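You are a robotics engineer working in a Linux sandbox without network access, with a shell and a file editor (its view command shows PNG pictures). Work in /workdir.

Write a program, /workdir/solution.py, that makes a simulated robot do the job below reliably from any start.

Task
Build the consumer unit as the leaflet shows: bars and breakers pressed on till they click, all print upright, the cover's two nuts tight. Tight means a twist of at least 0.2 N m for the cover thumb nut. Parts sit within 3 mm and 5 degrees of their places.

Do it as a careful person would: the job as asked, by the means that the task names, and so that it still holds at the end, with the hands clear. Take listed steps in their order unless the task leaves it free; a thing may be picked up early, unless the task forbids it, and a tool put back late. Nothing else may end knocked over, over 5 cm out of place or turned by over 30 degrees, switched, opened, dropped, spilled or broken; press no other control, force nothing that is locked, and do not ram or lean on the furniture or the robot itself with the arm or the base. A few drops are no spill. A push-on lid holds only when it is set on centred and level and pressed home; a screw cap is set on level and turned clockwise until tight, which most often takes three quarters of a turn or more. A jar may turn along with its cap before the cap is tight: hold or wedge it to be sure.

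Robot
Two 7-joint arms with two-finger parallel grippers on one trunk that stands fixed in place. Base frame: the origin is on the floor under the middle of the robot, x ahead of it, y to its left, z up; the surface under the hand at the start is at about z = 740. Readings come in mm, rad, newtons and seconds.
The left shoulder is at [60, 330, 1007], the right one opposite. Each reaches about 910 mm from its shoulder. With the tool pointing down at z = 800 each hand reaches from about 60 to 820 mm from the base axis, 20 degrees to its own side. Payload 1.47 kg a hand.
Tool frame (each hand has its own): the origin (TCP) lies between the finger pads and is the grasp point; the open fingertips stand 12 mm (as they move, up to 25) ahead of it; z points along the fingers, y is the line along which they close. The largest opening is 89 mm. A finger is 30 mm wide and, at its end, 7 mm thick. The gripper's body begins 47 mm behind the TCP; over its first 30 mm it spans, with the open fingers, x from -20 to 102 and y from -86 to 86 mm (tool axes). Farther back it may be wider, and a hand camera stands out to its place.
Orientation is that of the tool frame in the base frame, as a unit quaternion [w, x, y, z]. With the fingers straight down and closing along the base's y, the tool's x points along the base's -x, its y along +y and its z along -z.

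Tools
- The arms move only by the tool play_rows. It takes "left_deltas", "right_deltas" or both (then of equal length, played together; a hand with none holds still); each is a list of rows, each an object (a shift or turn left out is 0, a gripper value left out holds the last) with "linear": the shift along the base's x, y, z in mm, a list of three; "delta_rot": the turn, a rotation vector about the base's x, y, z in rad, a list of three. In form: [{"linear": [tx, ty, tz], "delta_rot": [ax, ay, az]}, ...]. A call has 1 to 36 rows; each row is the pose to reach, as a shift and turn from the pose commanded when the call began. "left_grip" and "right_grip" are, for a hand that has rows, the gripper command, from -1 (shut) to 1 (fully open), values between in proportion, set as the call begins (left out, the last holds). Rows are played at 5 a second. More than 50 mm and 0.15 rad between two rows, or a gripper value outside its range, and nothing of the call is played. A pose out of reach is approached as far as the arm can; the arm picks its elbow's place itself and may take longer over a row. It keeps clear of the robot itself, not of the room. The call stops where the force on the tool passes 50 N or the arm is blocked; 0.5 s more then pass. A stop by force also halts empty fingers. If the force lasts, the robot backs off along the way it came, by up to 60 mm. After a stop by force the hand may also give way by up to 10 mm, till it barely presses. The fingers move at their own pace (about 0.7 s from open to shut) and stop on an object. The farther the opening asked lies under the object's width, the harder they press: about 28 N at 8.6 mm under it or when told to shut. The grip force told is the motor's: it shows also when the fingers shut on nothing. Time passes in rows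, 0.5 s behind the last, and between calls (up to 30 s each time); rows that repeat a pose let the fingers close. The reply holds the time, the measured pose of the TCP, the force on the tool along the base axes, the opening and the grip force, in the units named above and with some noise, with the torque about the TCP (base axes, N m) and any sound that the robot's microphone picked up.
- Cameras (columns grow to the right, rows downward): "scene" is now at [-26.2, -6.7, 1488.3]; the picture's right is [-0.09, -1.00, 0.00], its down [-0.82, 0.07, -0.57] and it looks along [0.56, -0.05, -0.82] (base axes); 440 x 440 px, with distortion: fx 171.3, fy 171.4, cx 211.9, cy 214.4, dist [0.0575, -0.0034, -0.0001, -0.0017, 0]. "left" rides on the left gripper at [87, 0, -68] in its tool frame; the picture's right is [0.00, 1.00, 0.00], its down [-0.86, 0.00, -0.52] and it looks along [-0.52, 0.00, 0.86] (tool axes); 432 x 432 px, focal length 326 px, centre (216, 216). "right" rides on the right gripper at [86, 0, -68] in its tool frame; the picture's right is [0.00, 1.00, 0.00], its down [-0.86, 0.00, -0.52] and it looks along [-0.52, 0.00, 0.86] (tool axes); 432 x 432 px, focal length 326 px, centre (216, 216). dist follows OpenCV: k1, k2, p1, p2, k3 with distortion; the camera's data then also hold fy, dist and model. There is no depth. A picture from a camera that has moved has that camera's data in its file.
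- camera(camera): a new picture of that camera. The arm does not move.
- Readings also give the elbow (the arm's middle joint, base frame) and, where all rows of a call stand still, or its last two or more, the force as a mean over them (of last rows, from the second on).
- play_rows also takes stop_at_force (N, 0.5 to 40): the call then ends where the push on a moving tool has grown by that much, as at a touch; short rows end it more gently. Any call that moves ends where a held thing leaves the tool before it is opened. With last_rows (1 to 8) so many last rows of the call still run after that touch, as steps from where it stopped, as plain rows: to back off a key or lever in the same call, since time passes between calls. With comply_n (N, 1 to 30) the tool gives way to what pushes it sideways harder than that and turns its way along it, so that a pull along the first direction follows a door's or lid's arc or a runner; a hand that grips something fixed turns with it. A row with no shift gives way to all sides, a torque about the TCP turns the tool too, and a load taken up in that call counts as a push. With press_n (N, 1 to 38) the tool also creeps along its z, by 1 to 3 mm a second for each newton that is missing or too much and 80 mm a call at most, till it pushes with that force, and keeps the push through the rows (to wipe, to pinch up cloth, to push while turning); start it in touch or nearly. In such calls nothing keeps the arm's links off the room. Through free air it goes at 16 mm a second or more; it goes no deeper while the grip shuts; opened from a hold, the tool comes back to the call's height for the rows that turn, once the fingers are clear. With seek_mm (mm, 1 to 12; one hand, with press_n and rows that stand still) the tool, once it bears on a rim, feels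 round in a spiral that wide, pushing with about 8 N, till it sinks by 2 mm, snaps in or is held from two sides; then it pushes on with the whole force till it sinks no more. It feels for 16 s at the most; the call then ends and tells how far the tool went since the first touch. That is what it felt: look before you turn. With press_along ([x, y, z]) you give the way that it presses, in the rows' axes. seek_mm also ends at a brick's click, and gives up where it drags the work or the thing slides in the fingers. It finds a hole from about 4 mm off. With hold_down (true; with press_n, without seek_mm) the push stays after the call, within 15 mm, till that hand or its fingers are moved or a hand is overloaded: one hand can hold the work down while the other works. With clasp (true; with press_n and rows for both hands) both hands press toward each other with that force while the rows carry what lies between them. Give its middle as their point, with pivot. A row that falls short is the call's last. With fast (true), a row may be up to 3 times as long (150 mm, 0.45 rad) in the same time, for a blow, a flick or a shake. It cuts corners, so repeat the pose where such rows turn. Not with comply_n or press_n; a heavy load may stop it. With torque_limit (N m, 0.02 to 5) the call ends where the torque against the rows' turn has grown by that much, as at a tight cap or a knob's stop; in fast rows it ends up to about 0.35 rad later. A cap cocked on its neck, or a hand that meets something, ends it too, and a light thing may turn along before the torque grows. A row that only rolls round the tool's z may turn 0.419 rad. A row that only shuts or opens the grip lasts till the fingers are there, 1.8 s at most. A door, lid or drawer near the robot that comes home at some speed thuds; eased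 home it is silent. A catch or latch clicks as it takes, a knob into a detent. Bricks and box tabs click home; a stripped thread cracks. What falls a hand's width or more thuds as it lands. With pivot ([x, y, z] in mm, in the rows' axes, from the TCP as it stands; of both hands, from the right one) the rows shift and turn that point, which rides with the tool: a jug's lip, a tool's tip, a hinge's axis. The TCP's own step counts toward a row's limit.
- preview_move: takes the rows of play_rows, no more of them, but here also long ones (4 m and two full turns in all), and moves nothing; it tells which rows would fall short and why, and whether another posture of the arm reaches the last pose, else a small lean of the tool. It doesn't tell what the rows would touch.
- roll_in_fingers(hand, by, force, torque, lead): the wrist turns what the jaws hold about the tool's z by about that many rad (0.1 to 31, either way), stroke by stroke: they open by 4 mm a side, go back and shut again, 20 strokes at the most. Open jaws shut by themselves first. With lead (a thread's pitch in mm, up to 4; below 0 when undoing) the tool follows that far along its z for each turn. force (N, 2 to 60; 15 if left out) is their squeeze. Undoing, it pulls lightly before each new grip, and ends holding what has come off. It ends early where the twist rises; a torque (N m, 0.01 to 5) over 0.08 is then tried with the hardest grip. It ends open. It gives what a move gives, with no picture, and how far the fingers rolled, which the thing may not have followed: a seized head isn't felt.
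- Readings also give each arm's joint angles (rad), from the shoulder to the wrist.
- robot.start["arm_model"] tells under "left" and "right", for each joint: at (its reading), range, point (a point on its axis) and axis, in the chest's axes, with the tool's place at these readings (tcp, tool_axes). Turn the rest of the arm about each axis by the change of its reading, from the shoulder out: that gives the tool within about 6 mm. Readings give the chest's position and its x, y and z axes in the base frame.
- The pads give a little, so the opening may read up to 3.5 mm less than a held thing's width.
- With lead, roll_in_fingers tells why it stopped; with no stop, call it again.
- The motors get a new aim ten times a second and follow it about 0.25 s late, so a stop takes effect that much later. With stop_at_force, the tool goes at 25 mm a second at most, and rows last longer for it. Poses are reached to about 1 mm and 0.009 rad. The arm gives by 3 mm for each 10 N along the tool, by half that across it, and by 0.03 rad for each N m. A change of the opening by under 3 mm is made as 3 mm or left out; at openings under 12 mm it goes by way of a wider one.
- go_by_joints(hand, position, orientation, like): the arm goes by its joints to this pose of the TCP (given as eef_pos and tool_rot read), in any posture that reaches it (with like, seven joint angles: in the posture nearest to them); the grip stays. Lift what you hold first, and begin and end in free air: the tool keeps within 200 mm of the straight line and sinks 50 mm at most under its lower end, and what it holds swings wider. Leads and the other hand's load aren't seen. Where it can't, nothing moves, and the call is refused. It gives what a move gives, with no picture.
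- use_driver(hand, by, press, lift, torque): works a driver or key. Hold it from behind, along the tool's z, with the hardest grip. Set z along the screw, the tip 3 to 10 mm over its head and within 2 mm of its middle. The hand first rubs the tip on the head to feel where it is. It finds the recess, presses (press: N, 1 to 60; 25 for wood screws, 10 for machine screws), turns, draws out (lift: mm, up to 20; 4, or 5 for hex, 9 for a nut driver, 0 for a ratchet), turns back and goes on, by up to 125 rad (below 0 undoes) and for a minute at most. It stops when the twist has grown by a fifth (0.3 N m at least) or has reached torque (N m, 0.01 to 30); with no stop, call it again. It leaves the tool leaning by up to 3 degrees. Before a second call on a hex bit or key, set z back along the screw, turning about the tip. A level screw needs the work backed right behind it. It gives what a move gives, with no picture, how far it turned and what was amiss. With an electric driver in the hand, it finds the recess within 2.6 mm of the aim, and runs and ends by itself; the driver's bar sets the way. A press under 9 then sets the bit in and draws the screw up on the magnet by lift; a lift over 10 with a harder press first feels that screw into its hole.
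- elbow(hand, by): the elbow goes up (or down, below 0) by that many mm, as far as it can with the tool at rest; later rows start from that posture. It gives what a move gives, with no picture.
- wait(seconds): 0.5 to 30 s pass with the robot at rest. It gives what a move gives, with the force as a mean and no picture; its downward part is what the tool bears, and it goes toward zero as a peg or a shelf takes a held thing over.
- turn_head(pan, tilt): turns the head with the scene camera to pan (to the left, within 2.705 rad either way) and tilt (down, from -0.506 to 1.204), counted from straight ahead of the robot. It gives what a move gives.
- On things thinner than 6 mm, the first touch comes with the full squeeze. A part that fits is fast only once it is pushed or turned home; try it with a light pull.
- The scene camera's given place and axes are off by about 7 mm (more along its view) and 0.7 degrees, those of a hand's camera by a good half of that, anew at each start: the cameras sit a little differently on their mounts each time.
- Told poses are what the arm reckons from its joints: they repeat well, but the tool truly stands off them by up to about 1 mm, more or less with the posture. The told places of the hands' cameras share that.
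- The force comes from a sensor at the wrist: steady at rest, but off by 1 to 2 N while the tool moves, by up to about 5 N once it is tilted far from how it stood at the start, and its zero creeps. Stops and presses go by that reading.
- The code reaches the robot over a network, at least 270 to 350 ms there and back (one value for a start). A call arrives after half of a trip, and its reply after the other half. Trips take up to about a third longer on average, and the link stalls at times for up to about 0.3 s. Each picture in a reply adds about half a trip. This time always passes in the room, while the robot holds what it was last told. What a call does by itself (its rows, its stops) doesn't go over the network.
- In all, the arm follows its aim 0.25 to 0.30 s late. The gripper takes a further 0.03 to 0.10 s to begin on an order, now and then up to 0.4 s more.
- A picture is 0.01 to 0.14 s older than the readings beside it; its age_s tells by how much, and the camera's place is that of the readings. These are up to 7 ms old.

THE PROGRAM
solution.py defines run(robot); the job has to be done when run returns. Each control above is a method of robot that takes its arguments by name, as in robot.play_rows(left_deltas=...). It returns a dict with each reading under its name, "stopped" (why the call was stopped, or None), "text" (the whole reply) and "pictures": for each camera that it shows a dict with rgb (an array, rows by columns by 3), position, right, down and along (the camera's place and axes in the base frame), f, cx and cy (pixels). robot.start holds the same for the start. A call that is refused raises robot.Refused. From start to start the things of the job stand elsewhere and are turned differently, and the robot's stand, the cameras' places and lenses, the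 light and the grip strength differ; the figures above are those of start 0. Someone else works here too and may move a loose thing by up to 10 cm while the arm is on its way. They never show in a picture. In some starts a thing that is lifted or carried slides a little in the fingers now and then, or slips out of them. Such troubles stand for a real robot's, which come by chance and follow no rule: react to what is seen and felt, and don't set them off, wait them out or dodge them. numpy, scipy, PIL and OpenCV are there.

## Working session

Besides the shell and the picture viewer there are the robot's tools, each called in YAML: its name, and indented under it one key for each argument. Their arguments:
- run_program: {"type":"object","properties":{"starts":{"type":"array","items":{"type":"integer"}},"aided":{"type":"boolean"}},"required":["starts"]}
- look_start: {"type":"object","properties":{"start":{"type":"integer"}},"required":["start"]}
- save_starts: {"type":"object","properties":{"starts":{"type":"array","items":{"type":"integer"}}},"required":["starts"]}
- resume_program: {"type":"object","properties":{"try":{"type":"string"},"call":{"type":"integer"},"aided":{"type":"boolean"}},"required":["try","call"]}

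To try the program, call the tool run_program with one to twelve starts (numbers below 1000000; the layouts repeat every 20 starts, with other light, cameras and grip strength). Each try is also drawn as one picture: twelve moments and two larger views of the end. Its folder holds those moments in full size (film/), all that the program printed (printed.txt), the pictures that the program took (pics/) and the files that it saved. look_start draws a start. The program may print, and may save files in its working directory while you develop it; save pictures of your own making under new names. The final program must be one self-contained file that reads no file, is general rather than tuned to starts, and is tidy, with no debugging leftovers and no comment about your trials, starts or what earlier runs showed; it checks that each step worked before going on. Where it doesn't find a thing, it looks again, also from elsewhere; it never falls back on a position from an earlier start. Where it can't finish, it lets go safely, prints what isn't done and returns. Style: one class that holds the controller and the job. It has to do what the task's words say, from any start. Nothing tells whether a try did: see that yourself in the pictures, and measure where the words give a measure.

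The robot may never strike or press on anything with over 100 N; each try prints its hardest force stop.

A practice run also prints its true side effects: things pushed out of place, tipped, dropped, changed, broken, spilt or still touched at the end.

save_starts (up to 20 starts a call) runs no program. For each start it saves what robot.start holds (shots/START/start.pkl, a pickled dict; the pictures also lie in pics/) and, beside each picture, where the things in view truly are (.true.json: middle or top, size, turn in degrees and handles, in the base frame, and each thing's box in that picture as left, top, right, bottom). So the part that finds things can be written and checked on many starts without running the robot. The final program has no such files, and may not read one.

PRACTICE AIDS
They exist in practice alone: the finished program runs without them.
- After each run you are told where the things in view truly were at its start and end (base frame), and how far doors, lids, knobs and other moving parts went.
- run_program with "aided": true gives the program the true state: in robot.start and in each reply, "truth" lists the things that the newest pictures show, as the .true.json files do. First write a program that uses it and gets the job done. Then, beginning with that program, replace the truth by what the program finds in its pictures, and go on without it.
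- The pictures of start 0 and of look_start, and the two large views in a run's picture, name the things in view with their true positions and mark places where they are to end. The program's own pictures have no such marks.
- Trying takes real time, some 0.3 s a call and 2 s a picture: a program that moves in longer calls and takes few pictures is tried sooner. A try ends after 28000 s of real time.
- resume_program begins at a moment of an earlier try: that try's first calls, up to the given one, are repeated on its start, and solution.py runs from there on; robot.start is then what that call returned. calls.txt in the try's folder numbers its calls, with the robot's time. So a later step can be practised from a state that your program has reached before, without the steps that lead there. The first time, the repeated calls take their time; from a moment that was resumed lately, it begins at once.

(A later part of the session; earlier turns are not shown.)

View /tmp/m.png

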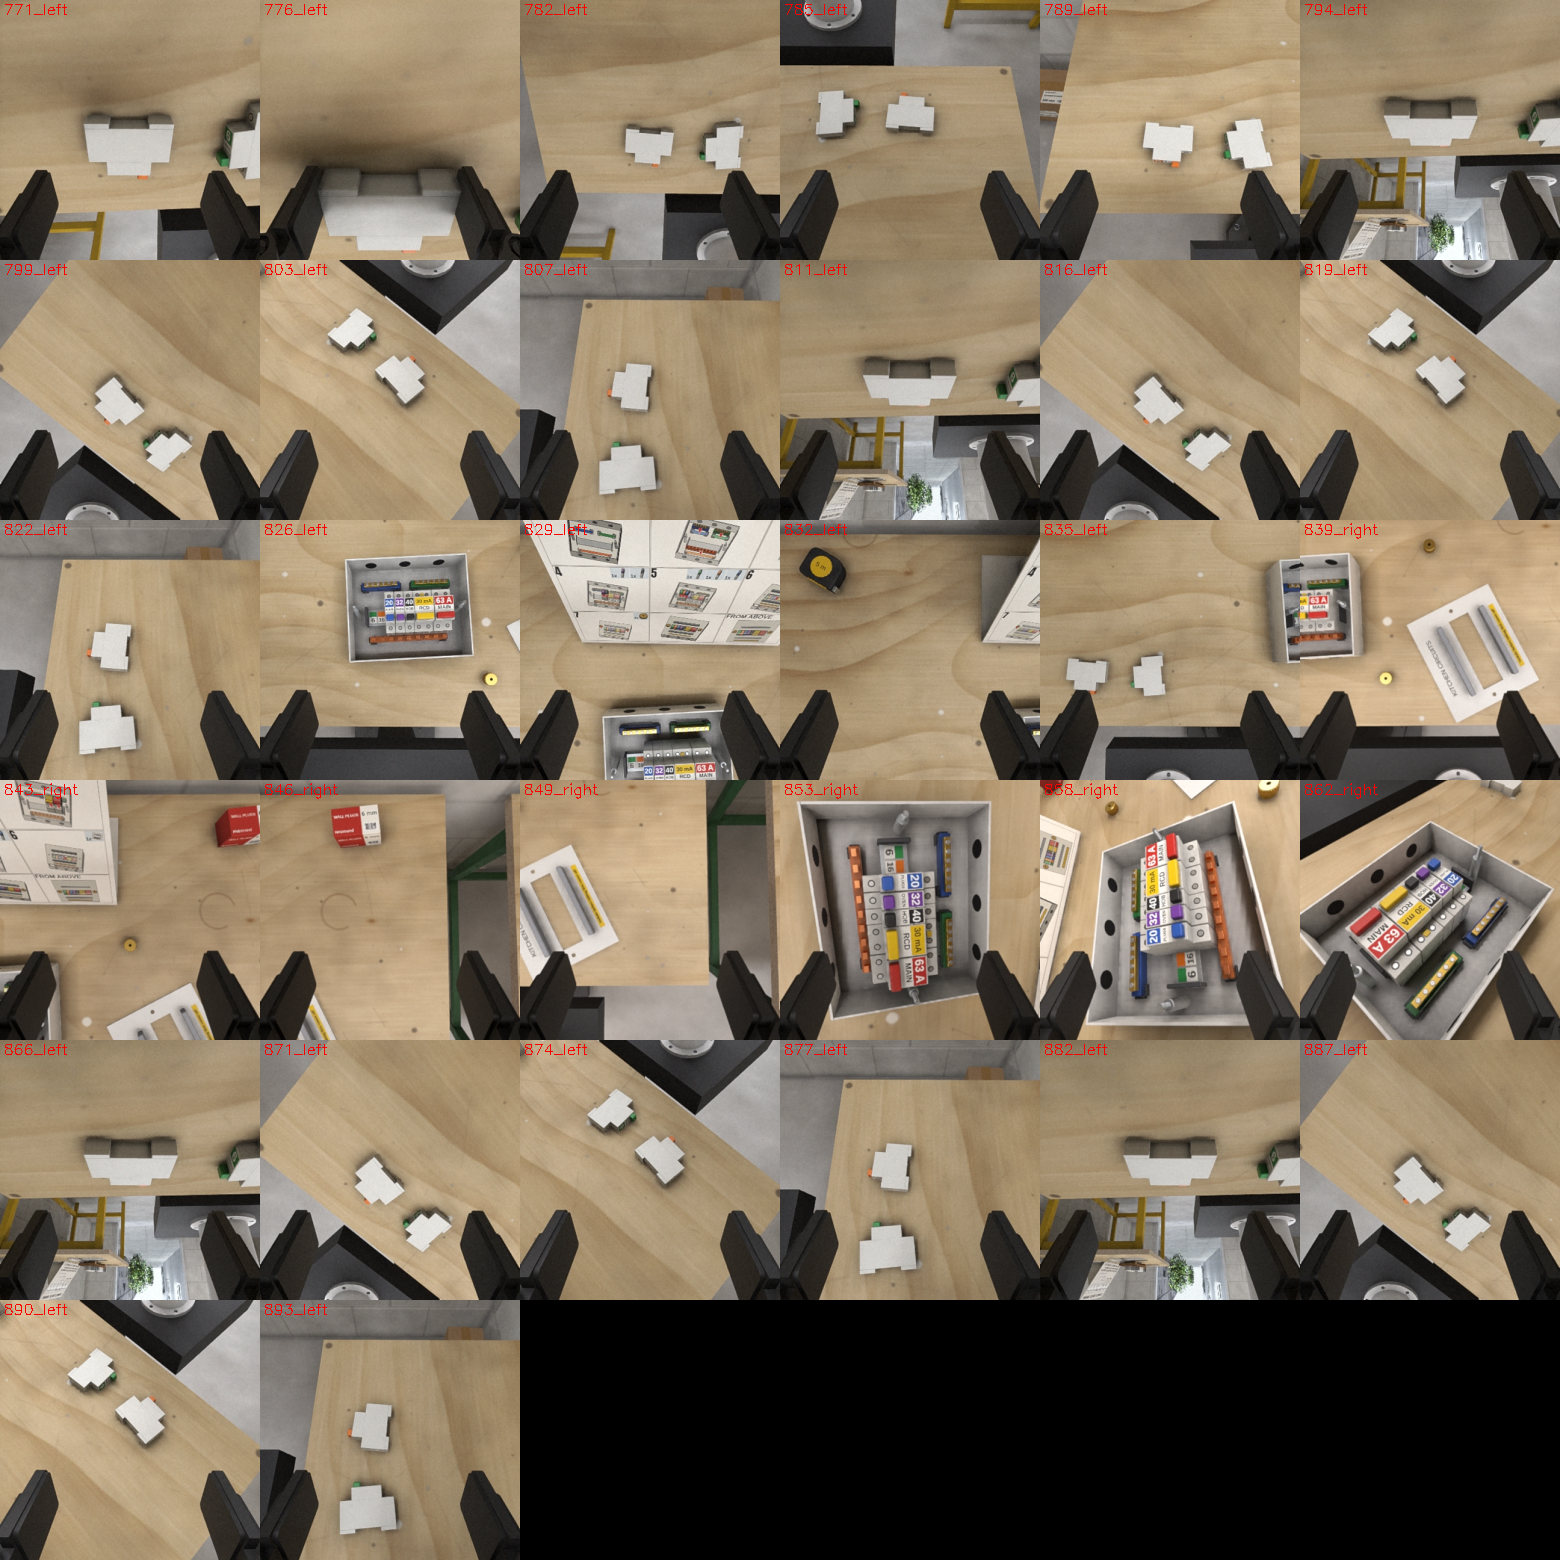

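```bash
cd /workdir && cat src/p4_vision.py; cat dev/off.py
```

```text
    # ------------------------------------------------------------ seeing

    def shoot(self, hand):
        """A picture with the tool's pose and the parts of the robot that may block the view."""
        self.command("wait", seconds=0.5)
        picture = self.robot.camera(camera=hand)["pictures"][hand]
        rgb, f, other = np.asarray(picture["rgb"], np.uint8), picture["f"], OTHER[hand]
        blockers = [self.tool(hand) @ gripper_boxes(self.width(hand))[:8],
                    self.tool(other) @ gripper_boxes(self.width(other)), self.forward(other, self.joints(other))[1]]
        return SimpleNamespace(
            hand=hand, rgb=rgb.astype("f4"), tool=self.tool(hand), blockers=np.concatenate(blockers),
            lens=np.array([[f, 0, picture["cx"] - 0.5], [0, f, picture["cy"] - 0.5], [0, 0, 1]]),
            level=max(np.percentile(rgb.max(-1), 90), 1.0))

    def camera(self, shot):
        return shot.tool @ self.mount[shot.hand]

    def project(self, shot, points):
        """The pixels of points, and their depths."""
        camera = self.camera(shot)
        rays = (points - camera[:3, 3]) @ camera[:3, :3] @ shot.lens.T
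        return rays[..., :2] / np.maximum(rays[..., 2:], 1), rays[..., 2]

    def in_sight(self, shot, points, solids):
        """Which points lie in the picture with neither the solids nor the robot before them."""
        pixels, depth = self.project(shot, points)
        seen = (depth > 20) & (pixels > 4).all(1) & (pixels < shot.rgb.shape[0] - 5).all(1)
        eye = self.camera(shot)[:3, 3]
        seen[seen] = ~hidden(points[seen], eye, solids)
        seen[seen] = ~hidden(points[seen], eye, shot.blockers, skin=-1.8)
        return seen

    @staticmethod
    def sample(shot, pixels):
        pixels = np.asarray(pixels, np.float32)
        flat = pixels.reshape(len(pixels), -1, 2)
        colours = cv2.remap(shot.rgb, flat, None, cv2.INTER_LINEAR, borderMode=cv2.BORDER_REPLICATE)
        return colours.reshape(pixels.shape[:-1] + (3,))

    def balanced(self, shot, colours):
        """Colours without the camera's cast, on a scale where the picture's bright parts are 1."""
        return colours * (self.gains[shot.hand] / shot.level).astype("f4")

    def likeness(self, colours, material):
        """How well balanced colours match a material, from 0 to 1; brass may also glint."""
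        low, high = np.float32(COLOURS[material]).T
        hsv = cv2.cvtColor(colours.reshape(1, -1, 3), cv2.COLOR_RGB2HSV)[0]
        off = hsv - (low + high) / 2
        off[:, 0] = ((off[:, 0] + 180) % 360 - 180) * (hsv[:, 1] > 0.14)
        off = np.maximum(abs(off) - (high - low) / 2, 0) / np.float32((0.3 * (high - low)[0], 0.07, 0.07))
        match = np.exp(-0.5 * dot(off, off)).reshape(colours.shape[:-1])
        return np.maximum(match, self.likeness(colours, "glint")) if material == "brass" else match

    def find_edges(self, shot, points, ways, reach):
        """For points on model edges, the picture's nearest strong edge within a reach in pixels.

        Gives the edges' normals in the picture, the offsets along them and the contrasts.
        """
        pixels = self.project(shot, points)[0]
        along = unit(self.project(shot, points + 0.1 * ways)[0] - pixels)
        normals = along[:, ::-1] * (1, -1)
        steps = np.arange(-reach - 1, reach + 1.01, 0.5)
        across = pixels[:, None] + normals[:, None] * steps[:, None]
        profile = sum(self.sample(shot, across + k * along[:, None]) for k in (-1.2, 0, 1.2)) / 3
        slope = length(profile[:, 2:] - profile[:, :-2])
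        before, at, after = slope[:, :-2], slope[:, 1:-1], slope[:, 2:]
        steps = steps[2:-2]
        merit = np.sqrt(at) * (at >= before) * (at >= after) * np.exp(-0.5 * (steps / reach) ** 2)
        best = np.arange(len(points)), merit.argmax(1)
        bend = np.minimum(before[best] - 2 * at[best] + after[best], -1e-6)
        offsets = steps[best[1]] + 0.25 * np.clip((before[best] - after[best]) / bend, -1, 1)
        contrast = (merit[best] > 0) * at[best] / (profile.mean((1, 2)) + 0.25 * shot.level)
        return normals, offsets, contrast

    def edge_equations(self, shot, points, ways, reach):
        """Robustly weighted edge offsets, and their change per mm that each point moves."""
        normals, offsets, contrast = self.find_edges(shot, points, ways, reach)
        pixels = self.project(shot, points)[0]
        rates = np.stack([dot(self.project(shot, points + 0.01 * axis)[0] - pixels, normals) / 0.01
                          for axis in (X, Y, Z)], 1)
        weights = np.clip((contrast - 0.03) / 0.09, 0, 1)
        return rates, offsets, weights

    @staticmethod
    def solve(rows, offsets, weights, reach, prior, drift):
        """One robust least-squares step, drawn back by the prior against the drift so far."""
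        step = np.zeros(rows.shape[1])
        for scale in (reach, reach / 2.5, reach / 5):
            trust = weights / (1 + ((offsets - rows @ step) / scale) ** 2) ** 2
            normal = (rows.T * trust) @ rows + np.diag(prior)
            step = np.linalg.solve(normal, (rows.T * trust) @ offsets - prior * drift)
        return step

    @staticmethod
    def motion_rows(rates, points, axes, pivot):
        """The offsets' change with a shift along, and a turn about, axes through a pivot."""
        return np.hstack([rates @ axes, np.cross(points - pivot, rates) @ axes])

    @staticmethod
    def nudged(pose, step, axes, pivot):
        angle = axes @ step[3:]
        return shift(axes @ step[:3]) @ spin(unit(angle), length(angle), pivot) @ pose

    def fit(self, shape, pose, shots, others, slack=ON_TABLE, axes=np.eye(3), reaches=(5, 3, 2)):
        """Moves a shape till its edges lie on those in the pictures.

        `slack` tells how far it may be off along and about the axes; `others` may hide it.
        """
        drift, seen = np.zeros(6), None
        for reach in reaches:
            points, ways = place(pose, shape.edges), rotate(pose[:3, :3], shape.edge_ways)
            if seen is None or reach == reaches[-1]:
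                solids = np.concatenate([pose @ shape.boxes, others])
                seen = [self.in_sight(shot, points, solids) for shot in shots]
            found = [(points[s],) + self.edge_equations(shot, points[s], ways[s], reach)
                     for shot, s in zip(shots, seen) if s.any()]
            if not found:
                break
            points, rates, offsets, weights = map(np.concatenate, zip(*found))
            pivot = place(pose, shape.centre)
            step = self.solve(self.motion_rows(rates, points, axes, pivot), offsets, weights,
                              reach, np.asarray(slack) ** -2.0, drift)
            pose, drift = self.nudged(pose, step, axes, pivot), drift + step
        return pose

    def judge(self, shape, pose, shots, others, paints, skip=""):
        """How well the pictures bear out a shape at a pose.

        Gives the share of it in view, the share of its edges found and, for each paint,
        how well its colours match, without those of a material to skip.
        """
        solids = np.concatenate([pose @ shape.boxes, others])
        points, ways = place(pose, shape.edges), rotate(pose[:3, :3], shape.edge_ways)
        faces, normals = place(pose, shape.faces), rotate(pose[:3, :3], shape.normals)
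        hits, colours, materials, share, confirmed = [], [], [], 0.0, np.zeros(len(points))
        for shot in shots:
            eye = self.camera(shot)[:3, 3]
            seen = self.in_sight(shot, points, solids)
            if seen.sum() < 8:
                continue
            share = max(share, seen.sum() / (~hidden(points, eye, pose @ shape.boxes)).sum())
            _, offsets, contrast = self.find_edges(shot, points[seen], ways[seen], 2)
            hits.append(np.clip((contrast - 0.03) / 0.05, 0, 1) * np.exp(-0.5 * (offsets / 0.9) ** 2))
            confirmed[seen] = np.maximum(confirmed[seen], hits[-1])
            seen = (dot(unit(eye - faces), normals) > 0.35) & (shape.materials != skip)
            seen[seen] = self.in_sight(shot, faces[seen], solids)
            if seen.any():
                colours.append(self.balanced(shot, self.sample(shot, self.project(shot, faces[seen])[0])))
                materials.append(shape.materials[seen])
        if not colours:
            return 0.0, 0.0, dict.fromkeys(paints, 0.0)
        colours, materials = np.concatenate(colours), np.concatenate(materials)
        match = {}
        for paint in paints:
            fits = [self.likeness(colours[materials == m], paint if m == "paint" else m).mean()
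                    for m in np.unique(materials)]
            match[paint] = np.exp(np.log(np.maximum(fits, 0.01)).mean())
            if paint and "paint" not in materials:
                match[paint] *= 0.5
        return share, (confirmed if shape.whole else np.concatenate(hits)).mean(), match

    def overhead(self, shots, weights, area, height, cell):
        """The pictures laid onto a level plane: their colours, and their edges by doubled angle."""
        plane = np.array([[cell, 0, area[0, 0]], [0, cell, area[0, 1]], [0, 0, height], [0, 0, 1]])
        size = tuple(int(n) + 1 for n in (area[1] - area[0]) / cell)
        colours, edges = np.zeros(size[::-1] + (3,), "f4"), np.zeros(size[::-1] + (2,), "f4")
        total = np.full(size[::-1] + (1,), 1e-6, "f4")
        for shot, weight in zip(shots, weights):
            camera = self.camera(shot)
            warp = dict(M=shot.lens @ inverse(camera)[:3] @ plane, dsize=size,
                        flags=cv2.INTER_LINEAR | cv2.WARP_INVERSE_MAP)
            blur = 0.35 * cell * shot.lens[0, 0] / abs(camera[2, 3] - height)
            view = cv2.warpPerspective(self.balanced(shot, cv2.GaussianBlur(shot.rgb, None, blur)), **warp)
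            weight = cv2.erode(cv2.warpPerspective(weight, **warp), None)[..., None]
            logs = cv2.log(view + 0.2)
            gx, gy = cv2.Sobel(logs, -1, 1, 0, scale=1 / 8), cv2.Sobel(logs, -1, 0, 1, scale=1 / 8)
            add = np.ones((1, 3), "f4")
            xx, xy, yy = (cv2.transform(product, add) for product in (gx * gx, gx * gy, gy * gy))
            edges += weight * np.dstack([xx - yy, 2 * xy]) / (xx + yy + 0.006)[..., None]
            colours += weight * view
            total += weight
        return colours / total, cv2.GaussianBlur(edges / total, None, 0.7)

    def view_weights(self, shot, solids, height=0.0):
        """Favours the pixels that look straight down; leaves out the fingers, and solids above a height."""
        camera, size = self.camera(shot), shot.rgb.shape[0]
        columns, rows = np.meshgrid(*[np.linspace(0, size - 1, 24)] * 2)
        rays = unit(np.dstack([columns, rows, np.ones_like(rows)]) @ inverse(shot.lens).T @ camera[:3, :3].T)
        weights = cv2.resize(np.clip(-rays[..., 2], 0, 1).astype("f4") ** 8, (size, size))
        solids = np.concatenate([shot.blockers[:8], solids])
        corners = place(solids[:, None], list(itertools.product((-1, 1), repeat=3)))
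        corners = corners[corners[..., 2].max(1) > height]
        corners[..., 2] = np.maximum(corners[..., 2], height)
        for pixels, depths in zip(*self.project(shot, corners)):
            if depths.min() > 5:
                cv2.fillConvexPoly(weights, cv2.convexHull(pixels.astype(np.int32)), 0)
        return weights

    def lying(self, shape, rest, position=(0, 0), yaw=0.0, ground=0.0):
        """The pose of a shape that rests on the table with its centre over a position."""
        pose = frame(turn(Z, yaw) @ rest)
        pose[:2, 3] = position - place(pose, shape.centre)[:2]
        pose[2, 3] = self.table + ground - lowest(pose @ shape.boxes)
        return pose

    def laid_flat(self, shape, pose):
        """The nearest pose in which a shape lies squarely on the table."""
        rest = max(SQUARELY, key=lambda rest: pose[2, :3] @ rest[2])
        yaw = angle_about(Z, X, pose[:3, :3] @ rest[0])
        return self.lying(shape, rest, place(pose, shape.centre)[:2], yaw)

    def template(self, shape, rest):
        """The edges and the faces that a resting shape shows from above, about its centre."""
        def some(mask, count):
            own = np.flatnonzero(mask)
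            return own[np.linspace(0, len(own) - 1, min(len(own), count)).astype(int)]

        pose = self.lying(shape, rest)
        solids, sky = pose @ shape.boxes, np.array([0, 0, 1e5])
        points, ways = place(pose, shape.edges), rotate(rest, shape.edge_ways)
        level = (abs(ways[:, 2]) < 0.7) & (points[:, 2] < self.table + 100)
        if shape.box_edges:
            level &= ~hidden(points + 0.1 * Z, sky, solids, skin=-0.01)
        level = some(level, min(90, int(20 + 0.7 * shape.radius)))
        faces = place(pose, shape.faces)
        top = (rotate(rest, shape.normals)[:, 2] > 0.3) & (faces[:, 2] < self.table + 100)
        top &= ~hidden(faces, sky, solids)
        top = [i for material in np.unique(shape.materials) for i in some(top & (shape.materials == material), 14)]
        return points[level], np.arctan2(ways[level, 1], ways[level, 0]), faces[top], shape.materials[top]

    def propose(self, shape, rest, paints, views, area, count, grounds=(0,)):
        """The likeliest poses of a resting shape with their scores, by sliding its template over overhead views."""
        cell = 3.0 if shape.radius < 100 else 6.0
        points, angles, faces, materials = self.template(shape, rest)
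        if not len(points) or not len(faces):
            return []
        reach = int(length(np.concatenate([points, faces])[:, :2]).max() / cell) + 2

        @functools.cache
        def response(level, key):
            colours, edges = views(self.table + level, cell)
            if isinstance(key, str):
                match = np.max([self.likeness(colours, m) for m in (paints if key == "paint" else [key])], 0)
            else:
                match = -edges @ np.float32([np.cos(key * np.pi / 6), np.sin(key * np.pi / 6)])
            return np.pad((100 * match).astype(np.int16), reach)

        def mean(places, keys, yaw):
            cells = np.round((places @ turn(Z, yaw).T - self.table * Z) / (cell, cell, 6)).astype(int).tolist()
            totals = np.zeros((len(grounds),) + views(self.table, cell)[1].shape[:2], np.int16)
            for (total, ground), ((i, j, k), key) in itertools.product(zip(totals, grounds), zip(cells, keys)):
                total += response(6 * k + ground, key)[j + reach:, i + reach:][:total.shape[0], :total.shape[1]]
            return np.maximum(totals, 0) * np.float32(0.01 / max(len(keys), 1))

        best, best_yaw = -1, 0
        low, high = shape.yaws if rest[2, 2] == 1 else (-np.pi, np.pi)
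        for yaw in np.arange(low, high + 1e-6, np.pi / (reach + 8)):
            bins = (np.round((angles + yaw) * 12 / np.pi).astype(int) % 12).tolist()
            score = mean(points, bins, yaw) * mean(faces, materials, yaw)
            best_yaw = np.where(score > best, np.float32(yaw), best_yaw)
            best = np.maximum(best, score)
        found = []
        for ground, scores, yaws in zip(grounds, best, best_yaw):
            rows, columns = np.nonzero((scores == cv2.dilate(scores, np.ones((9, 9), np.uint8))) & (scores > 0.04))
            order = np.argsort(-scores[rows, columns])[:count]
            found += [(scores[j, i], self.lying(shape, rest, area[0] + cell * np.array([i, j]), yaws[j, i], ground))
                      for j, i in zip(rows[order], columns[order])]
        return found
"""offline access to the program's code and to recorded runs"""
import os; os.environ['OMP_NUM_THREADS']=os.environ['OPENBLAS_NUM_THREADS']='1'
import sys,pickle,glob,time
sys.path.insert(0,'/workdir/dev')
from mont import mont
exec(compile(''.join(open(f).read() for f in sorted(glob.glob('/workdir/src/p*.py'))),'/workdir/solution.py','exec'))
np.set_printoptions(precision=2,suppress=True,linewidth=200)
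def pose6(p): return np.r_[p[:3, 3], np.degrees(turn_vector(p[:3, :3]))]
log=lambda *a:None
_B=None
def builder(s=0):
    global _B
    r=SimpleNamespace(start=pickle.load(open(f'/workdir/shots/{s}/start.pkl','rb')),Refused=KeyError)
    b=Builder(r)
    if _B: b.shapes=_B.shapes
    _B=b
    return b
def rec(run,n):
    d,st,truth=pickle.load(open(f'{run}/rec/{n:04d}.pkl','rb')); d['rgb']=d['rgb'].astype('f4')
    if 'told' in d:
        d['tool']=d['told']@inverse(CAMERA); st['mount']={h:CAMERA@m for h,m in st['mount'].items()}
    return SimpleNamespace(**d),st,truth
def recs(run): return [int(os.path.basename(f)[:-4]) for f in sorted(glob.glob(run+'/rec/*.pkl'))]
def rundir(s): return sorted(glob.glob(f'/workdir/runs/*_start{s}'))[-1]
def overlay(b,shot,items,s=2):
    im=cv2.resize(shot.rgb.astype(np.uint8)[:,:,::-1].copy(),None,fx=s,fy=s,interpolation=cv2.INTER_CUBIC)
    if not items: return im
    sol=np.concatenate([p@sh.boxes for sh,p in items])
    for sh,p in items:
        P=place(p,sh.edges); P=P[b.in_sight(shot,P,sol)]
        for u in b.project(shot,P)[0]: cv2.circle(im,tuple(int(v) for v in ((u+.5)*s-.5)*16),12,(255,0,255),-1,cv2.LINE_AA,4)
    return im
def items(b):
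    it=[(b.shape(n),p) for n,p in b.poses.items()]
    return it+[(b.shape(v.name),b.tool(h)@v.pose) for h,v in b.held.items()]
```

```bash
cd /workdir && cat src/p3_motion.py; sed -n 690,722p runs/036_start204/calls.txt
```

```text
# ---------------------------------------------------------------- the robot and the job

TABLE = 740.0
CAMERA = frame(turn(Y, -0.543) @ turn(Z, np.pi / 2), (86.3, 0, -67.4))
WORKSPACE = ((150, -780), (1150, 700))
SURVEYS = ((0, 0, 0.0), (-20, 60, 0.3), (-50, -70, 0.05), (30, 110, -0.15))   # shifts of the viewpoints, and lean
HALF_TURN = spin(Z, np.pi)
UPSIDE_DOWN = spin(X, np.pi, NUT_HEIGHT / 2 * Z)
NO_BOXES = np.zeros((0, 4, 4))
STAND_OFF = 76.0      # from this far back, the camera looks straight at what is to be gripped
CARRY_HEIGHT = 92.0   # above the table, this clears everything but the leaflet
HAND_OVER_COST = 2.5
GIVE = 0.25           # mm that a hand gives way sideways for each newton
TIGHT = 0.26          # N m; what the nuts need, and a margin for the reading
STROKE = 1.36         # how far the fingers can turn a nut without meeting the modules

# How far a pose may be off, along and about three axes, when it is fitted to a picture.
ON_TABLE = (30, 30, 1e-3, 1e-5, 1e-5, 0.5)
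NEAR_TABLE = (30, 30, 0.1, 1e-5, 1e-5, 0.5)
IN_HAND = (8, 0.03, 8, 0.001, 0.25, 0.001)
IN_SEAT = (2, 2, 5, 0.1, 0.1, 0.05)
IN_THE_AIR = (5, 5, 5, 0.1, 0.1, 0.1)
TUMBLED = (10, 10, 10, 0.3, 0.3, 0.3)
CLOSING_IN = (8, 5, 3, 2, 2)   # pixels within which edges are sought, round by round
CLEAR_FIT, GOOD_FIT, FAIR_FIT, POOR_FIT = 0.6, 0.45, 0.3, 0.2
ROUGH_FIT = 0.08   # enough while the cameras are not yet calibrated


class Builder:
    """Drives both arms through the job. A step that fails raises RuntimeError."""

    def __init__(self, robot):
        self.robot, self.state = robot, robot.start
        self.arms = {hand: self.read_arm(robot.start, hand) for hand in HANDS}
        self.shapes = {
            "single": module_shape(17.6), "double": module_shape(35.6), "terminal": terminal_shape(),
            "busbar": busbar_shape(), "nut": nut_shape(), "cover": cover_shape(),
            "base": base_shape(), "leaflet": leaflet_shape()}
        self.table = TABLE
        self.mount = {hand: CAMERA for hand in HANDS}       # each camera's pose on its gripper
        self.gains = {hand: np.ones(3) for hand in HANDS}   # each camera's white balance
        self.poses = {}     # the things that rest on the table
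        self.held = {}      # hand -> name, pose in the tool's frame, grasp
        self.lost = {}      # where things were before they went missing
        self.placed = {}    # parts that are in their places but not yet fast -> their poses in the base's frame
        self.done = []
        self.missed = []    # grasps that have failed on the present part
        self.drawn_to = []  # places toward which the present part has been drawn
        self.calibrated = False
        self.spots = []     # places where the table has been seen to carry something
        self.ruled_out = []   # places where a search has found nothing
        self.mistaken = []    # places where a part has proved not to be when the hand came for it
        self.surveys = itertools.cycle(SURVEYS)
        self.clicked = set()
        self.unsure = False   # whether it is time to look everything over
        self.random = np.random.default_rng(0)

    # ------------------------------------------------------------ the arms' model

    @staticmethod
    def read_arm(start, hand):
        model = start["arm_model"][hand]
        chest = frame(np.transpose(start["chest axes"]), start["chest position"])
        axes, points = unit(rotate(chest[:3, :3], model["axis"])), place(chest, model["point"])
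        wrist_end = points[6] + axes[6] * dot(points[5] - points[6], axes[6])
        links = {2: beam(points[1], points[3], 70, 60, axes[3], 50),
                 3: beam(points[3], points[4], 70, 55, axes[3], 45),
                 5: beam(points[5], wrist_end, 70, 50, axes[5], 45)}
        return SimpleNamespace(
            at=np.array(model["at"]), limits=np.array(model["range"]), axes=axes, points=points, links=links,
            tool=chest @ frame(squared(np.transpose(model["tool_axes"])), model["tcp"]))

    def joint_motion(self, hand, joint, change):
        return spin(self.arms[hand].axes[joint], change, self.arms[hand].points[joint])

    def forward(self, hand, postures):
        """The tool's pose and the links' boxes at joint angles."""
        arm, motion, links = self.arms[hand], np.eye(4), []
        for joint in range(7):
            motion = motion @ self.joint_motion(hand, joint, postures[..., joint] - arm.at[joint])
            if joint in arm.links:
                links.append(motion @ arm.links[joint])
        return motion @ arm.tool, np.stack(links, -3)

    def postures(self, hand, tools):
        """The joint angles that reach each tool pose, for many angles of the last joint."""
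        arm = self.arms[hand]
        w, shoulder, elbow, wrist = arm.axes, arm.points[0], arm.points[3], arm.points[4]
        upper, fore = elbow - shoulder, wrist - elbow
        d7 = np.linspace(*arm.limits[6], 64) - arm.at[6]
        motion = (tools @ inverse(arm.tool))[:, None] @ self.joint_motion(hand, 6, -d7)
        v = rotate(motion[..., :3, :3].swapaxes(-1, -2), shoulder - motion[..., :3, 3]) - wrist
        d4 = angles_for(upper, w[3], fore, (dot(v, v) - upper @ upper - fore @ fore) / 2)
        d4 = d4[int(upper @ np.cross(w[3], fore) > 0)]
        u = place(self.joint_motion(hand, 3, -d4), shoulder) - wrist
        d6 = angles_for(w[4], w[5], v, dot(w[4], u))
        d5 = angle_about(w[4], rotate(turn(w[5], d6), v), u)
        rest = motion[..., :3, :3] @ (turn(w[3], d4) @ turn(w[4], d5) @ turn(w[5], d6)).swapaxes(-1, -2)
        third = rotate(rest, w[2])
        d2 = angles_for(w[0], w[1], w[2], dot(w[0], third))
        d1 = angle_about(w[0], rotate(turn(w[1], d2), w[2]), third)
        second = rotate(turn(w[1], -d2), rotate(turn(w[0], -d1), rotate(rest, w[1])))
        changes = np.stack(np.broadcast_arrays(d1, d2, angle_about(w[2], w[1], second), d4, d5, d6, d7), -1)
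        middle = arm.limits.mean(1)
        angles = (arm.at + changes - middle + np.pi) % (2 * np.pi) - np.pi + middle
        return np.moveaxis(angles, 2, 0).reshape(len(tools), -1, 7)

    def strain(self, hand, postures):
        """A posture's cost: near its limits, stretched out or with the elbow swung aside."""
        limits = self.arms[hand].limits
        margin = np.minimum(postures - limits[:, 0], limits[:, 1] - postures)
        cost = (10 * (np.maximum(0.5 - margin, 0) ** 2).sum(-1) + 8 * np.maximum(0.95 - postures[..., 3], 0) ** 2
                + 0.5 * postures[..., 2] ** 2 + 0.2 * postures[..., 4] ** 2)
        return np.where(margin.min(-1) > 0.15, cost, np.inf)

    @staticmethod
    def bent_back(postures, tools):
        """Whether the wrist is bent back with the tool nearly level, which go_by_joints does not keep to."""
        return (postures[..., 5] < 0) & (tools[..., 2, 2] > -0.28)

    def reach(self, hand, tools, hovers=None):
        """The cost of reaching each tool pose straight from its hover, and the posture there."""
        costs, chosen, now = [np.zeros(0)], [np.zeros((0, 7))], self.joints(hand)
        shoulder = shift(self.arms[OTHER[hand]].points[0]) @ box(-110, 110, -110, 110, -300, 200)
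        obstacles = np.concatenate([self.obstacles(), [shoulder]])
        for first in range(0, len(tools), 40):
            postures = self.postures(hand, tools[first:first + 40])
            cost = self.strain(hand, postures) + 0.03 * np.nan_to_num((postures - now) ** 2).sum(-1)
            cost[self.bent_back(postures, tools[first:first + 40, None])] = np.inf
            best = np.arange(len(cost)), cost.argmin(1)
            cost, posture = cost[best], np.nan_to_num(postures[best])
            cost[clearance(self.forward(hand, posture)[1], obstacles, 12) < 10] = np.inf
            if hovers is not None:
                postures = self.postures(hand, hovers[first:first + 40])
                change = np.nan_to_num((postures - posture[:, None]) ** 2).sum(-1)
                extra = np.where(change < 1.5, 0.3 * self.strain(hand, postures) + change, np.inf)
                extra[self.bent_back(postures, hovers[first:first + 40, None])] = np.inf
                best = best[0], extra.argmin(1)
                cost, posture = cost + extra[best], np.nan_to_num(postures[best])
                cost[clearance(self.forward(hand, posture)[1], obstacles, 12) < 10] = np.inf
            costs.append(cost)
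            chosen.append(posture)
        return np.concatenate(costs), np.concatenate(chosen)

    # ------------------------------------------------------------ what is where

    def tool(self, hand):
        quaternion = np.roll(self.state[hand + "_tool_rot"], -1)
        return frame(Rotation.from_quat(quaternion).as_matrix(), self.state[hand + "_eef_pos"])

    def joints(self, hand):
        return np.array(self.state[hand + "_joint angles"], float)

    def width(self, hand):
        return self.state[hand + "_width"]

    def force(self, hand):
        return np.array(self.state.get(hand + "_mean force") or self.state[hand + "_force"], float)

    def shape(self, name):
        return self.shapes[KINDS[name].shape]

    def hand_boxes(self, hand):
        """The gripper and what it holds, in the tool's frame."""
        boxes = gripper_boxes(self.width(hand))
        if hand not in self.held:
            return boxes
        return np.concatenate([boxes, self.held[hand].pose @ self.shape(self.held[hand].name).boxes])

    def arm_boxes(self, hand, postures):
        tools, links = self.forward(hand, postures)
        return np.concatenate([tools[..., None, :, :] @ self.hand_boxes(hand), links], -3)

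    def solids(self, *without):
        """The boxes of the things at rest."""
        poses = dict(self.poses)
        if "base" in poses:
            poses.update({name: poses["base"] @ seat for name, seat in self.placed.items()})
        return np.concatenate([NO_BOXES] + [pose @ self.shape(name).boxes
                                            for name, pose in poses.items() if name not in without])

    def obstacles(self, *without):
        """The table and the things on it; for what is not found yet, all the room it could take."""
        boxes = [box(-200, 1500, -1200, 1200, self.table - 100, self.table + STUD_TOP * bool(self.lost))]
        if "leaflet" in self.poses:
            boxes.append(self.poses["leaflet"] @ beam((0, -95, 1), (0, 93, 264), 216, 7, overhang=6))
        else:
            boxes.append(box(600, 1500, -1200, 1200, self.table, self.table + 270))
        return np.concatenate([boxes, self.solids(*without)])

    # ------------------------------------------------------------ moving

    def command(self, control, **arguments):
        """Calls one of the robot's controls and tells why it was stopped, if it was."""
        self.state = getattr(self.robot, control)(**arguments)
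        if any(line.startswith("heard") and ("snap" in line or "click" in line)
               for line in self.state["text"].splitlines()):
            self.clicked.add(self.next_part())
        self.check_grips()
        return self.state["stopped"]

    def nudge(self, hand, way, swing=(0, 0, 0), step=30.0, roll=0.12, delay=0, hold=0, **options):
        """Shifts and turns the tool along a straight line, with still rows before and after."""
        way, swing = np.asarray(way, float), np.asarray(swing, float)
        count = int(np.clip(np.ceil(max(length(way) / step, length(swing) / roll)), 1, 36 - delay - hold))
        rows = [{"linear": (share * way).tolist(), "delta_rot": (share * swing).tolist()}
                for share in np.clip(np.arange(1 - delay, count + hold + 1) / count, 0, 1)]
        return self.command("play_rows", **{hand + "_deltas": rows}, **options)

    def glide(self, hand, goal, gain=1.0, **options):
        now = self.tool(hand)
        way, swing = goal[:3, 3] - now[:3, 3], turn_vector(goal[:3, :3] @ now[:3, :3].T)
        return self.nudge(hand, gain * way, gain * swing, **options)

    def settle(self, hand, goal, point=(0, 0, 0), within=0.35):
        """Corrects the tool's pose till a point that rides with it is at its goal."""
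        for _ in range(5):
            distance, angle = apart(self.tool(hand), goal, point)
            if distance < within and angle < 0.02 * within:
                break
            self.glide(hand, goal, 1.0 if distance > 2 else 0.8, step=10, hold=1)
        if apart(self.tool(hand), goal, point)[0] > 2.5:
            raise RuntimeError("the hand does not get to its place")

    @staticmethod
    def grip(hand, opening):
        return {hand + "_grip": float(np.clip(2 * opening / FULL_OPENING - 1, -1, 1))}

    def open_to(self, hand, opening):
        self.nudge(hand, (0, 0, 0), **self.grip(hand, opening))

    def grips(self, hand, grasp):
        """Whether the fingers stand at a grasp's width, less what the pads give."""
        return abs(self.width(hand) - grasp.widths[0] + 1) < 3

    def check_grips(self):
        """Raises if a part has left the fingers, and notes where to look for it."""
        for hand, held in list(self.held.items()):
            if self.width(hand) < 3:
                self.lost[held.name] = self.tool(hand)[:3, 3]
                del self.held[hand]
                raise RuntimeError("it slipped out of the fingers")

    def route(self, hand, goal):
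        """Postures by way of which the arm gets to a goal clear of everything."""
        start, limits = self.joints(hand), self.arms[hand].limits
        obstacles = np.concatenate([self.obstacles(), self.arm_boxes(OTHER[hand], self.joints(OTHER[hand]))])

        def room(postures):
            return clearance(self.arm_boxes(hand, postures), obstacles, 20)

        def clear(a, b):
            path = np.linspace(a, b, int(abs(b - a).max() / 0.05) + 3)
            allowed = np.minimum(ends[0] + 40 * length(path - start), ends[1] + 40 * length(path - goal))
            return (room(path) > np.minimum(allowed, 18) - 2).all()

        ends = room(np.array([start, goal]))
        if ends[1] < 1:
            raise RuntimeError("there is no room for the arm")
        if clear(start, goal):
            return [goal]
        detours = self.random.normal((0, -0.2, 0, 0, 0, 0, 0), (0.25, 0.2, 0.1, 0.25, 0.1, 0.3, 0.1), (90, 7))
        vias = start + self.random.choice((0, 0.5, 1), (90, 1)) * (goal - start) + detours
        vias = np.clip(vias[np.argsort(length(detours))], limits[:, 0] + 0.2, limits[:, 1] - 0.2)
        leaving, arriving = [], []
        for via in vias[(room(vias) > 18) & ~self.bent_back(vias, self.forward(hand, vias)[0])]:
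            out, back = clear(start, via), clear(via, goal)
            if out and back:
                return [via, goal]
            leaving += [via] * int(out)
            arriving += [via] * int(back)
        for a, b in itertools.product(leaving[:8], arriving[:8]):
            if clear(a, b):
                return [a, b, goal]
        raise RuntimeError("there is no clear way for the arm")

    def swing(self, hand, goal, tool=None, splits=3):
        """Goes straight in joint space, in legs along which the tool stays near a straight line."""
        path = np.linspace(self.joints(hand), goal, 9)
        tools = self.forward(hand, path)[0]
        tool, points = tools[-1] if tool is None else tool, tools[:, :3, 3]
        straight = (length(points - np.linspace(points[0], points[-1], 9)).max() < 150
                    and points[:, 2].min() > points[[0, -1], 2].min() - 35)
        if straight or not splits:
            try:
                stopped = self.command(
                    "go_by_joints", hand=hand, position=tool[:3, 3].tolist(), like=goal.tolist(),
                    orientation=np.roll(Rotation.from_matrix(tool[:3, :3]).as_quat(), 1).tolist())
                if stopped:
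                    raise RuntimeError(f"the arm was stopped: {stopped}")
                return
            except self.robot.Refused:
                if not splits:
                    raise
        self.swing(hand, path[4], None, splits - 1)
        self.swing(hand, goal, tool, splits - 1)

    def travel(self, hand, posture, tool=None, make_way=True):
        """Takes an arm through free air to a posture, after the other one has made way."""
        other = OTHER[hand]
        path = self.arm_boxes(hand, np.linspace(self.joints(hand), posture, 8))
        if make_way and clearance(path, self.arm_boxes(other, self.joints(other)), 70).min() < 70:
            self.park(other)
        *vias, goal = self.route(hand, posture)
        for via in vias:
            self.swing(hand, via)
        self.swing(hand, goal, tool)

    def go_to(self, hand, tool, onward=None, make_way=True):
        """Travels to a tool pose, in a posture from which the arm can glide on to another."""
        cost, posture = self.reach(hand, tool[None]) if onward is None else self.reach(hand, onward[None], tool[None])
        if not np.isfinite(cost[0]):
            raise RuntimeError("a pose is out of reach")
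        self.travel(hand, posture[0], tool, make_way)

    def park(self, hand):
        side = 1 if hand == "left" else -1
        tool = frame(turn(Z, 0.5 * side) @ turn(X, np.pi), (360, 470 * side, self.table + 300))
        if apart(self.tool(hand), tool)[0] > 20:
            self.go_to(hand, tool, make_way=False)

690 1264.0 s wait
691 1264.4 s camera
692 1266.1 s play_rows
693 1267.9 s play_rows
694 1270.5 s play_rows
695 1272.8 s play_rows
696 1275.2 s play_rows
697 1277.7 s play_rows
698 1280.0 s play_rows
699 1282.3 s play_rows
700 1284.9 s play_rows
701 1287.4 s play_rows
702 1289.9 s play_rows
703 1291.4 s play_rows
704 1292.9 s play_rows
705 1294.3 s wait
706 1294.6 s camera
707 1297.8 s play_rows
708 1299.8 s go_by_joints
709 1301.2 s wait
710 1301.6 s camera
711 1302.9 s play_rows
712 1306.6 s play_rows
713 1308.4 s play_rows
714 1309.9 s wait
715 1310.2 s camera
716 1312.5 s play_rows
717 1314.4 s play_rows
718 1316.1 s play_rows
719 1318.5 s go_by_joints
720 1319.9 s wait
721 1320.3 s camera
722 1325.1 s go_by_joints
```

```bash
cd /workdir && cat src/p6_plan.py
```

```text
    # ------------------------------------------------------------ choosing grasps

    def grasps(self, name):
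        shape = self.shape(name)
        shape.grasps = shape.grasps or make_grasps(shape)
        return shape.grasps

    def held_grasp(self, hand):
        """The grasp in which a hand really has its part."""
        held = self.held[hand]
        return SimpleNamespace(**{**vars(held.grasp), "tools": inverse(held.pose)[None]})

    def seats(self, name):
        """The poses, in the base's frame, in which a part fits its place."""
        twins = self.shape(name).twins
        return frame(turn(Z, np.arange(twins) * 2 * np.pi / twins), KINDS[name].seat)

    @staticmethod
    def over_seat(name, tools):
        return shift(max(CARRY_HEIGHT - KINDS[name].seat[2], 45) * Z) @ tools

    @staticmethod
    def stood_off(tools):
        return tools @ shift(-STAND_OFF * Z)

    @staticmethod
    def finger_room(tools, widths, gap, obstacles, cap=5.0):
        """How far the gripper stays from obstacles, both gripping and opened by a gap a side."""
        room = np.zeros(len(tools))
        for width in np.unique(widths):
            boxes = np.concatenate([gripper_boxes(width)[:2], gripper_boxes(min(width + 2 * gap, FULL_OPENING))])
            room[widths == width] = clearance(tools[widths == width, None] @ boxes, obstacles, cap)
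        return room

    def hold_costs(self, name, grasps, pose, seating=False):
        """What speaks against each grasp on a thing at a pose: a leaning tool and want of room."""
        tools = pose @ grasps.tools
        lean = 1 + tools[:, 2, 2]
        cost = np.where(lean < 0.55, grasps.costs + (14 if seating else 3) * lean, np.inf)
        if seating:
            off_centre = dot(grasps.contacts, np.cross(grasps.tools[:, :3, 1], Z))
            cost += (off_centre / 8) ** 2
        usable = np.isfinite(cost)
        room = self.finger_room(tools[usable], grasps.widths[usable], 2.5, self.obstacles(name))
        needed = 0.8 if len(tools) > 1 else -0.5
        cost[usable] += np.where(room > needed, ((5 - room) / 4) ** 2, np.inf)
        return cost

    def with_reach(self, hand, grasps, pose, cost, hover):
        """Keeps the best grasp of each group and adds what it costs a hand to get there."""
        order = np.argsort(cost)[:np.isfinite(cost).sum()]
        leaders = order[np.unique(grasps.groups[order], return_index=True)[1]]
        tools, total = pose @ grasps.tools[leaders], np.full(len(cost), np.inf)
        total[leaders] = cost[leaders] + self.reach(hand, tools, hover(tools))[0]
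        return total

    def seat_costs(self, hand, name, grasps, before=0.0):
        """For each of a part's seats and each grasp, what it costs a hand to put the part there."""
        costs = []
        for seat in self.poses["base"] @ self.seats(name):
            cost = before + self.hold_costs(name, grasps, seat, seating=True)
            costs.append(self.with_reach(hand, grasps, seat, cost, functools.partial(self.over_seat, name)))
        return np.array(costs)

    def plan_meeting(self, name, grips):
        """The cost of, and a pose for, a thing in the air that both hands hold at given tool poses."""
        left, right = (place(grips[hand], -200 * Z) for hand in HANDS)
        middle = (grips["left"][:3, 3] + grips["right"][:3, 3]) / 2
        across = unit(left - right)
        ahead = unit(np.cross(across, left + right - 2 * middle) + 1e-6)
        own = frame(squared(np.stack([ahead, across, np.cross(ahead, across)], 1)), middle)
        attitudes = [turn(Z, yaw) @ turn(X, roll) @ turn(Y, pitch)
                     for yaw, roll, pitch in itertools.product((-0.5, 0, 0.5), (-0.35, 0, 0.35), (0, -0.5))]
        spots = np.array(list(itertools.product((380, 480), (-100, 30, 160), [self.table + 170])))
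        poses = (frame(np.array(attitudes)[:, None], spots) @ inverse(own)).reshape(-1, 4, 4)
        beside_base = abs(place(inverse(self.poses["base"]), place(poses, middle))[:, :2]) - (118, 100)
        cost = 0.02 * np.clip(70 - beside_base.max(1), 0, 100)
        obstacles, arms = self.obstacles(name), {}
        for hand in HANDS:
            tools = poses @ grips[hand]
            cost[clearance(tools[:, None] @ gripper_boxes(FULL_OPENING), obstacles, 25) < 25] = np.inf
            extra, postures = self.reach(hand, tools, self.stood_off(tools))
            cost, arms[hand] = cost + 0.5 * extra, self.forward(hand, postures)[1]
        for best in np.argsort(cost)[:10]:
            if np.isfinite(cost[best]) and clearance(arms["left"][best], arms["right"][best]) > 15:
                return cost[best], poses[best]
        return np.inf, None

    def plan_hand_over(self, giver, name, grasps, costs):
        """The best way to pass a part on for seating: cost, the giver's grasp, the taker's, the part's pose."""
        taker, finals, pairs = OTHER[giver], self.grasps(name), []
        firsts = np.argsort(costs)[:min(np.isfinite(costs).sum(), 60)]
        seating = self.seat_costs(taker, name, finals).min(0) if len(firsts) else np.zeros(0)
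        for final in np.argsort(seating)[:min(np.isfinite(seating).sum(), 10)]:
            boxes = gripper_boxes(min(finals.widths[final] + 12, FULL_OPENING))
            boxes = np.concatenate([finals.tools[final] @ shift(-back * Z) @ boxes for back in (0, 35)])
            room = np.minimum(*(self.finger_room(grasps.tools[firsts] @ shift(-back * Z), grasps.widths[firsts],
                                                 5, boxes, 15) for back in (0, 35)))
            total = costs[firsts] + seating[final] + np.where(room > 3, ((15 - room) / 10) ** 2, np.inf)
            pairs += [(total[k], firsts[k], final) for k in np.argsort(total)[:2] if np.isfinite(total[k])]
        best = np.inf, None, None, None
        for cost, first, final in sorted(pairs)[:8]:
            if cost + HAND_OVER_COST + 0.3 < best[0]:
                extra, pose = self.plan_meeting(name, {giver: grasps.tools[first], taker: finals.tools[final]})
                if cost + HAND_OVER_COST + extra < best[0]:
                    best = cost + HAND_OVER_COST + extra, first, subset(finals, final), pose
        return best

    def laying_costs(self, name, grasps):
        """For each way of resting and each grasp, the pose in which to let a part go, and what speaks against it.

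        Only by way of the table can a nut be turned upright, so that counts for more.
        """
        shape = self.shape(name)
        rests = np.array([self.lying(shape, rest) for rest in SQUARELY])[:, None]
        tools = rests @ grasps.tools
        fingers = np.array([gripper_boxes(min(width + 8, FULL_OPENING)) for width in grasps.widths])
        drops = np.maximum(self.table - lowest(tools[:, :, None] @ fingers), 0)
        costs = ((12 if name in NUTS else 3) * (1 - rests[..., 2, 2]) + drops / 2 + 3 * (1 + tools[..., 2, 2])
                 + (place(rests, shape.centre)[..., 2] - self.table) / 10)
        return shift(drops[..., None] * Z) @ rests, np.where((tools[..., 2, 2] < -0.45) & (drops < 20), costs, np.inf)

    def plan_pick(self, name):
        """The hand and the grasp with which to pick a part up, or None if there is none.

        It goes to its place in that grasp, or after a hand-over, or else to a handier spot.
        """
        grasps, pose, plans = self.grasps(name), self.poses[name], []
        picking = self.hold_costs(name, grasps, pose)
        for missed in self.missed:
            picking += 3 * (length((grasps.tools - missed)[:, :3] @ (0, 0, 40, 1)) < 15)
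        for hand in HANDS:
            alone = self.with_reach(hand, grasps, pose, picking, self.stood_off)
            if np.isfinite(alone.min()):
                usable = np.flatnonzero(np.isfinite(alone))
                cost = alone[usable] + np.minimum(self.laying_costs(name, subset(grasps, usable))[1].min(0), 40)
                plans.append((cost.min() + 50, hand, usable[cost.argmin()]))
                for cost in self.seat_costs(hand, name, grasps, picking):
                    cost = self.with_reach(hand, grasps, pose, cost, self.stood_off)
                    plans.append((cost.min(), hand, cost.argmin()))
                if name in BARS + MODULES and min(plans)[0] > alone.min() + HAND_OVER_COST + 1:
                    cost, first = self.plan_hand_over(hand, name, grasps, alone)[:2]
                    plans.append((cost, hand, first or 0))
        if not plans:
            return None
        _, hand, index = min(plans)
        return hand, subset(grasps, index)

    def plan_drag(self, name):
        """A hand, its pose with the shut fingers on top of a part, and a way to draw the part to more room."""
        pose, shape, obstacles = self.poses[name], self.shape(name), self.obstacles(name)
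        centre, fingers = place(pose, shape.centre), gripper_boxes(0)
        tools = frame(turn(Z, np.arange(12) * np.pi / 6) @ turn(X, np.pi), centre)
        tools = shift(np.arange(120.0)[:, None, None] * Z) @ np.concatenate([tools @ shift(x * X) for x in (0, 9, -9)])
        touching = (clearance(tools[..., None, :, :] @ fingers, pose @ shape.boxes) < 0).sum(0)
        tools, plans = tools[np.minimum(touching, 119), np.arange(len(touching))], []
        off_centre = length(tools[:, :2, 3] - centre[:2]) / 9
        reach = {hand: self.reach(hand, tools, self.stood_off(tools))[0] + off_centre for hand in HANDS}
        compass = turn(Z, np.arange(8) * np.pi / 4) @ self.poses["base"][:3, 0]
        for way in np.concatenate([span * compass for span in (15, 35, 65)]):
            path = shift(np.linspace(0 * way, way, 5))[:, None]
            room = clearance(path[:, None] @ tools[:, None] @ fingers, obstacles).min(0)
            blocked = -clearance(shift(3 * Z) @ path[1:] @ pose @ shape.boxes, obstacles, 0).min()
            tried = sum(length(centre + way - goal) < 12 for goal in self.drawn_to)
            cost = (min(self.hold_costs(name, self.grasps(name), shift(way) @ pose).min(), 8) + blocked + 3 * tried
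                    + max(330 - centre[0] - way[0], 0) / 20 + length(way) / 60 + self.random.random())
            for hand in HANDS:
                total = np.where(room > 1, cost + reach[hand] + 3 / np.maximum(room, 1), np.inf)
                plans.append((total.min(), hand, tools[total.argmin()], way))
        cost, *plan = min(plans, key=lambda plan: plan[0])
        if not np.isfinite(cost):
            raise RuntimeError("no hand can get at it")
        return plan

    def plan_put_down(self, hand):
        """A pose on bare table for what a hand holds, as handy for both hands as can be."""
        held, spots = self.held[hand], np.array(self.spots)
        shape, grasp = self.shape(held.name), self.held_grasp(hand)
        spots = np.unique(np.round((spots[:, None] + spots).reshape(-1, 2) / 60), axis=0) * 30
        rests, laying = self.laying_costs(held.name, grasp)
        moves = frame(turn(Z, np.arange(8) * np.pi / 4)[:, None], np.pad(spots, ((0, 0), (0, 1)))).reshape(-1, 1, 4, 4)
        poses = (moves @ rests[np.isfinite(laying)]).reshape(-1, 4, 4)
        tools, centres = poses @ grasp.tools, place(poses, shape.centre)
        room = clearance(poses[:, None] @ shape.boxes, self.solids(), 40)
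        farthest = np.max([length(centres - self.arms[h].points[0]) for h in HANDS], 0)
        cost = (np.tile(laying[np.isfinite(laying)], len(moves)) + np.where(room > 8, (40 - room) / 10, np.inf)
                + abs(farthest - 620) / 50 + np.maximum(380 - centres[:, 0], 0) / 30)
        best = np.argsort(cost)[:min(np.isfinite(cost).sum(), 400)]
        best = best[self.finger_room(tools[best], grasp.widths.repeat(len(best)), 4, self.obstacles()) > -0.5]
        cost = cost[best] + self.reach(hand, tools[best], shift(CARRY_HEIGHT * Z) @ tools[best])[0]
        if not np.isfinite(cost).any():
            raise RuntimeError("there is no place to put it down")
        return poses[best[cost.argmin()]]
```

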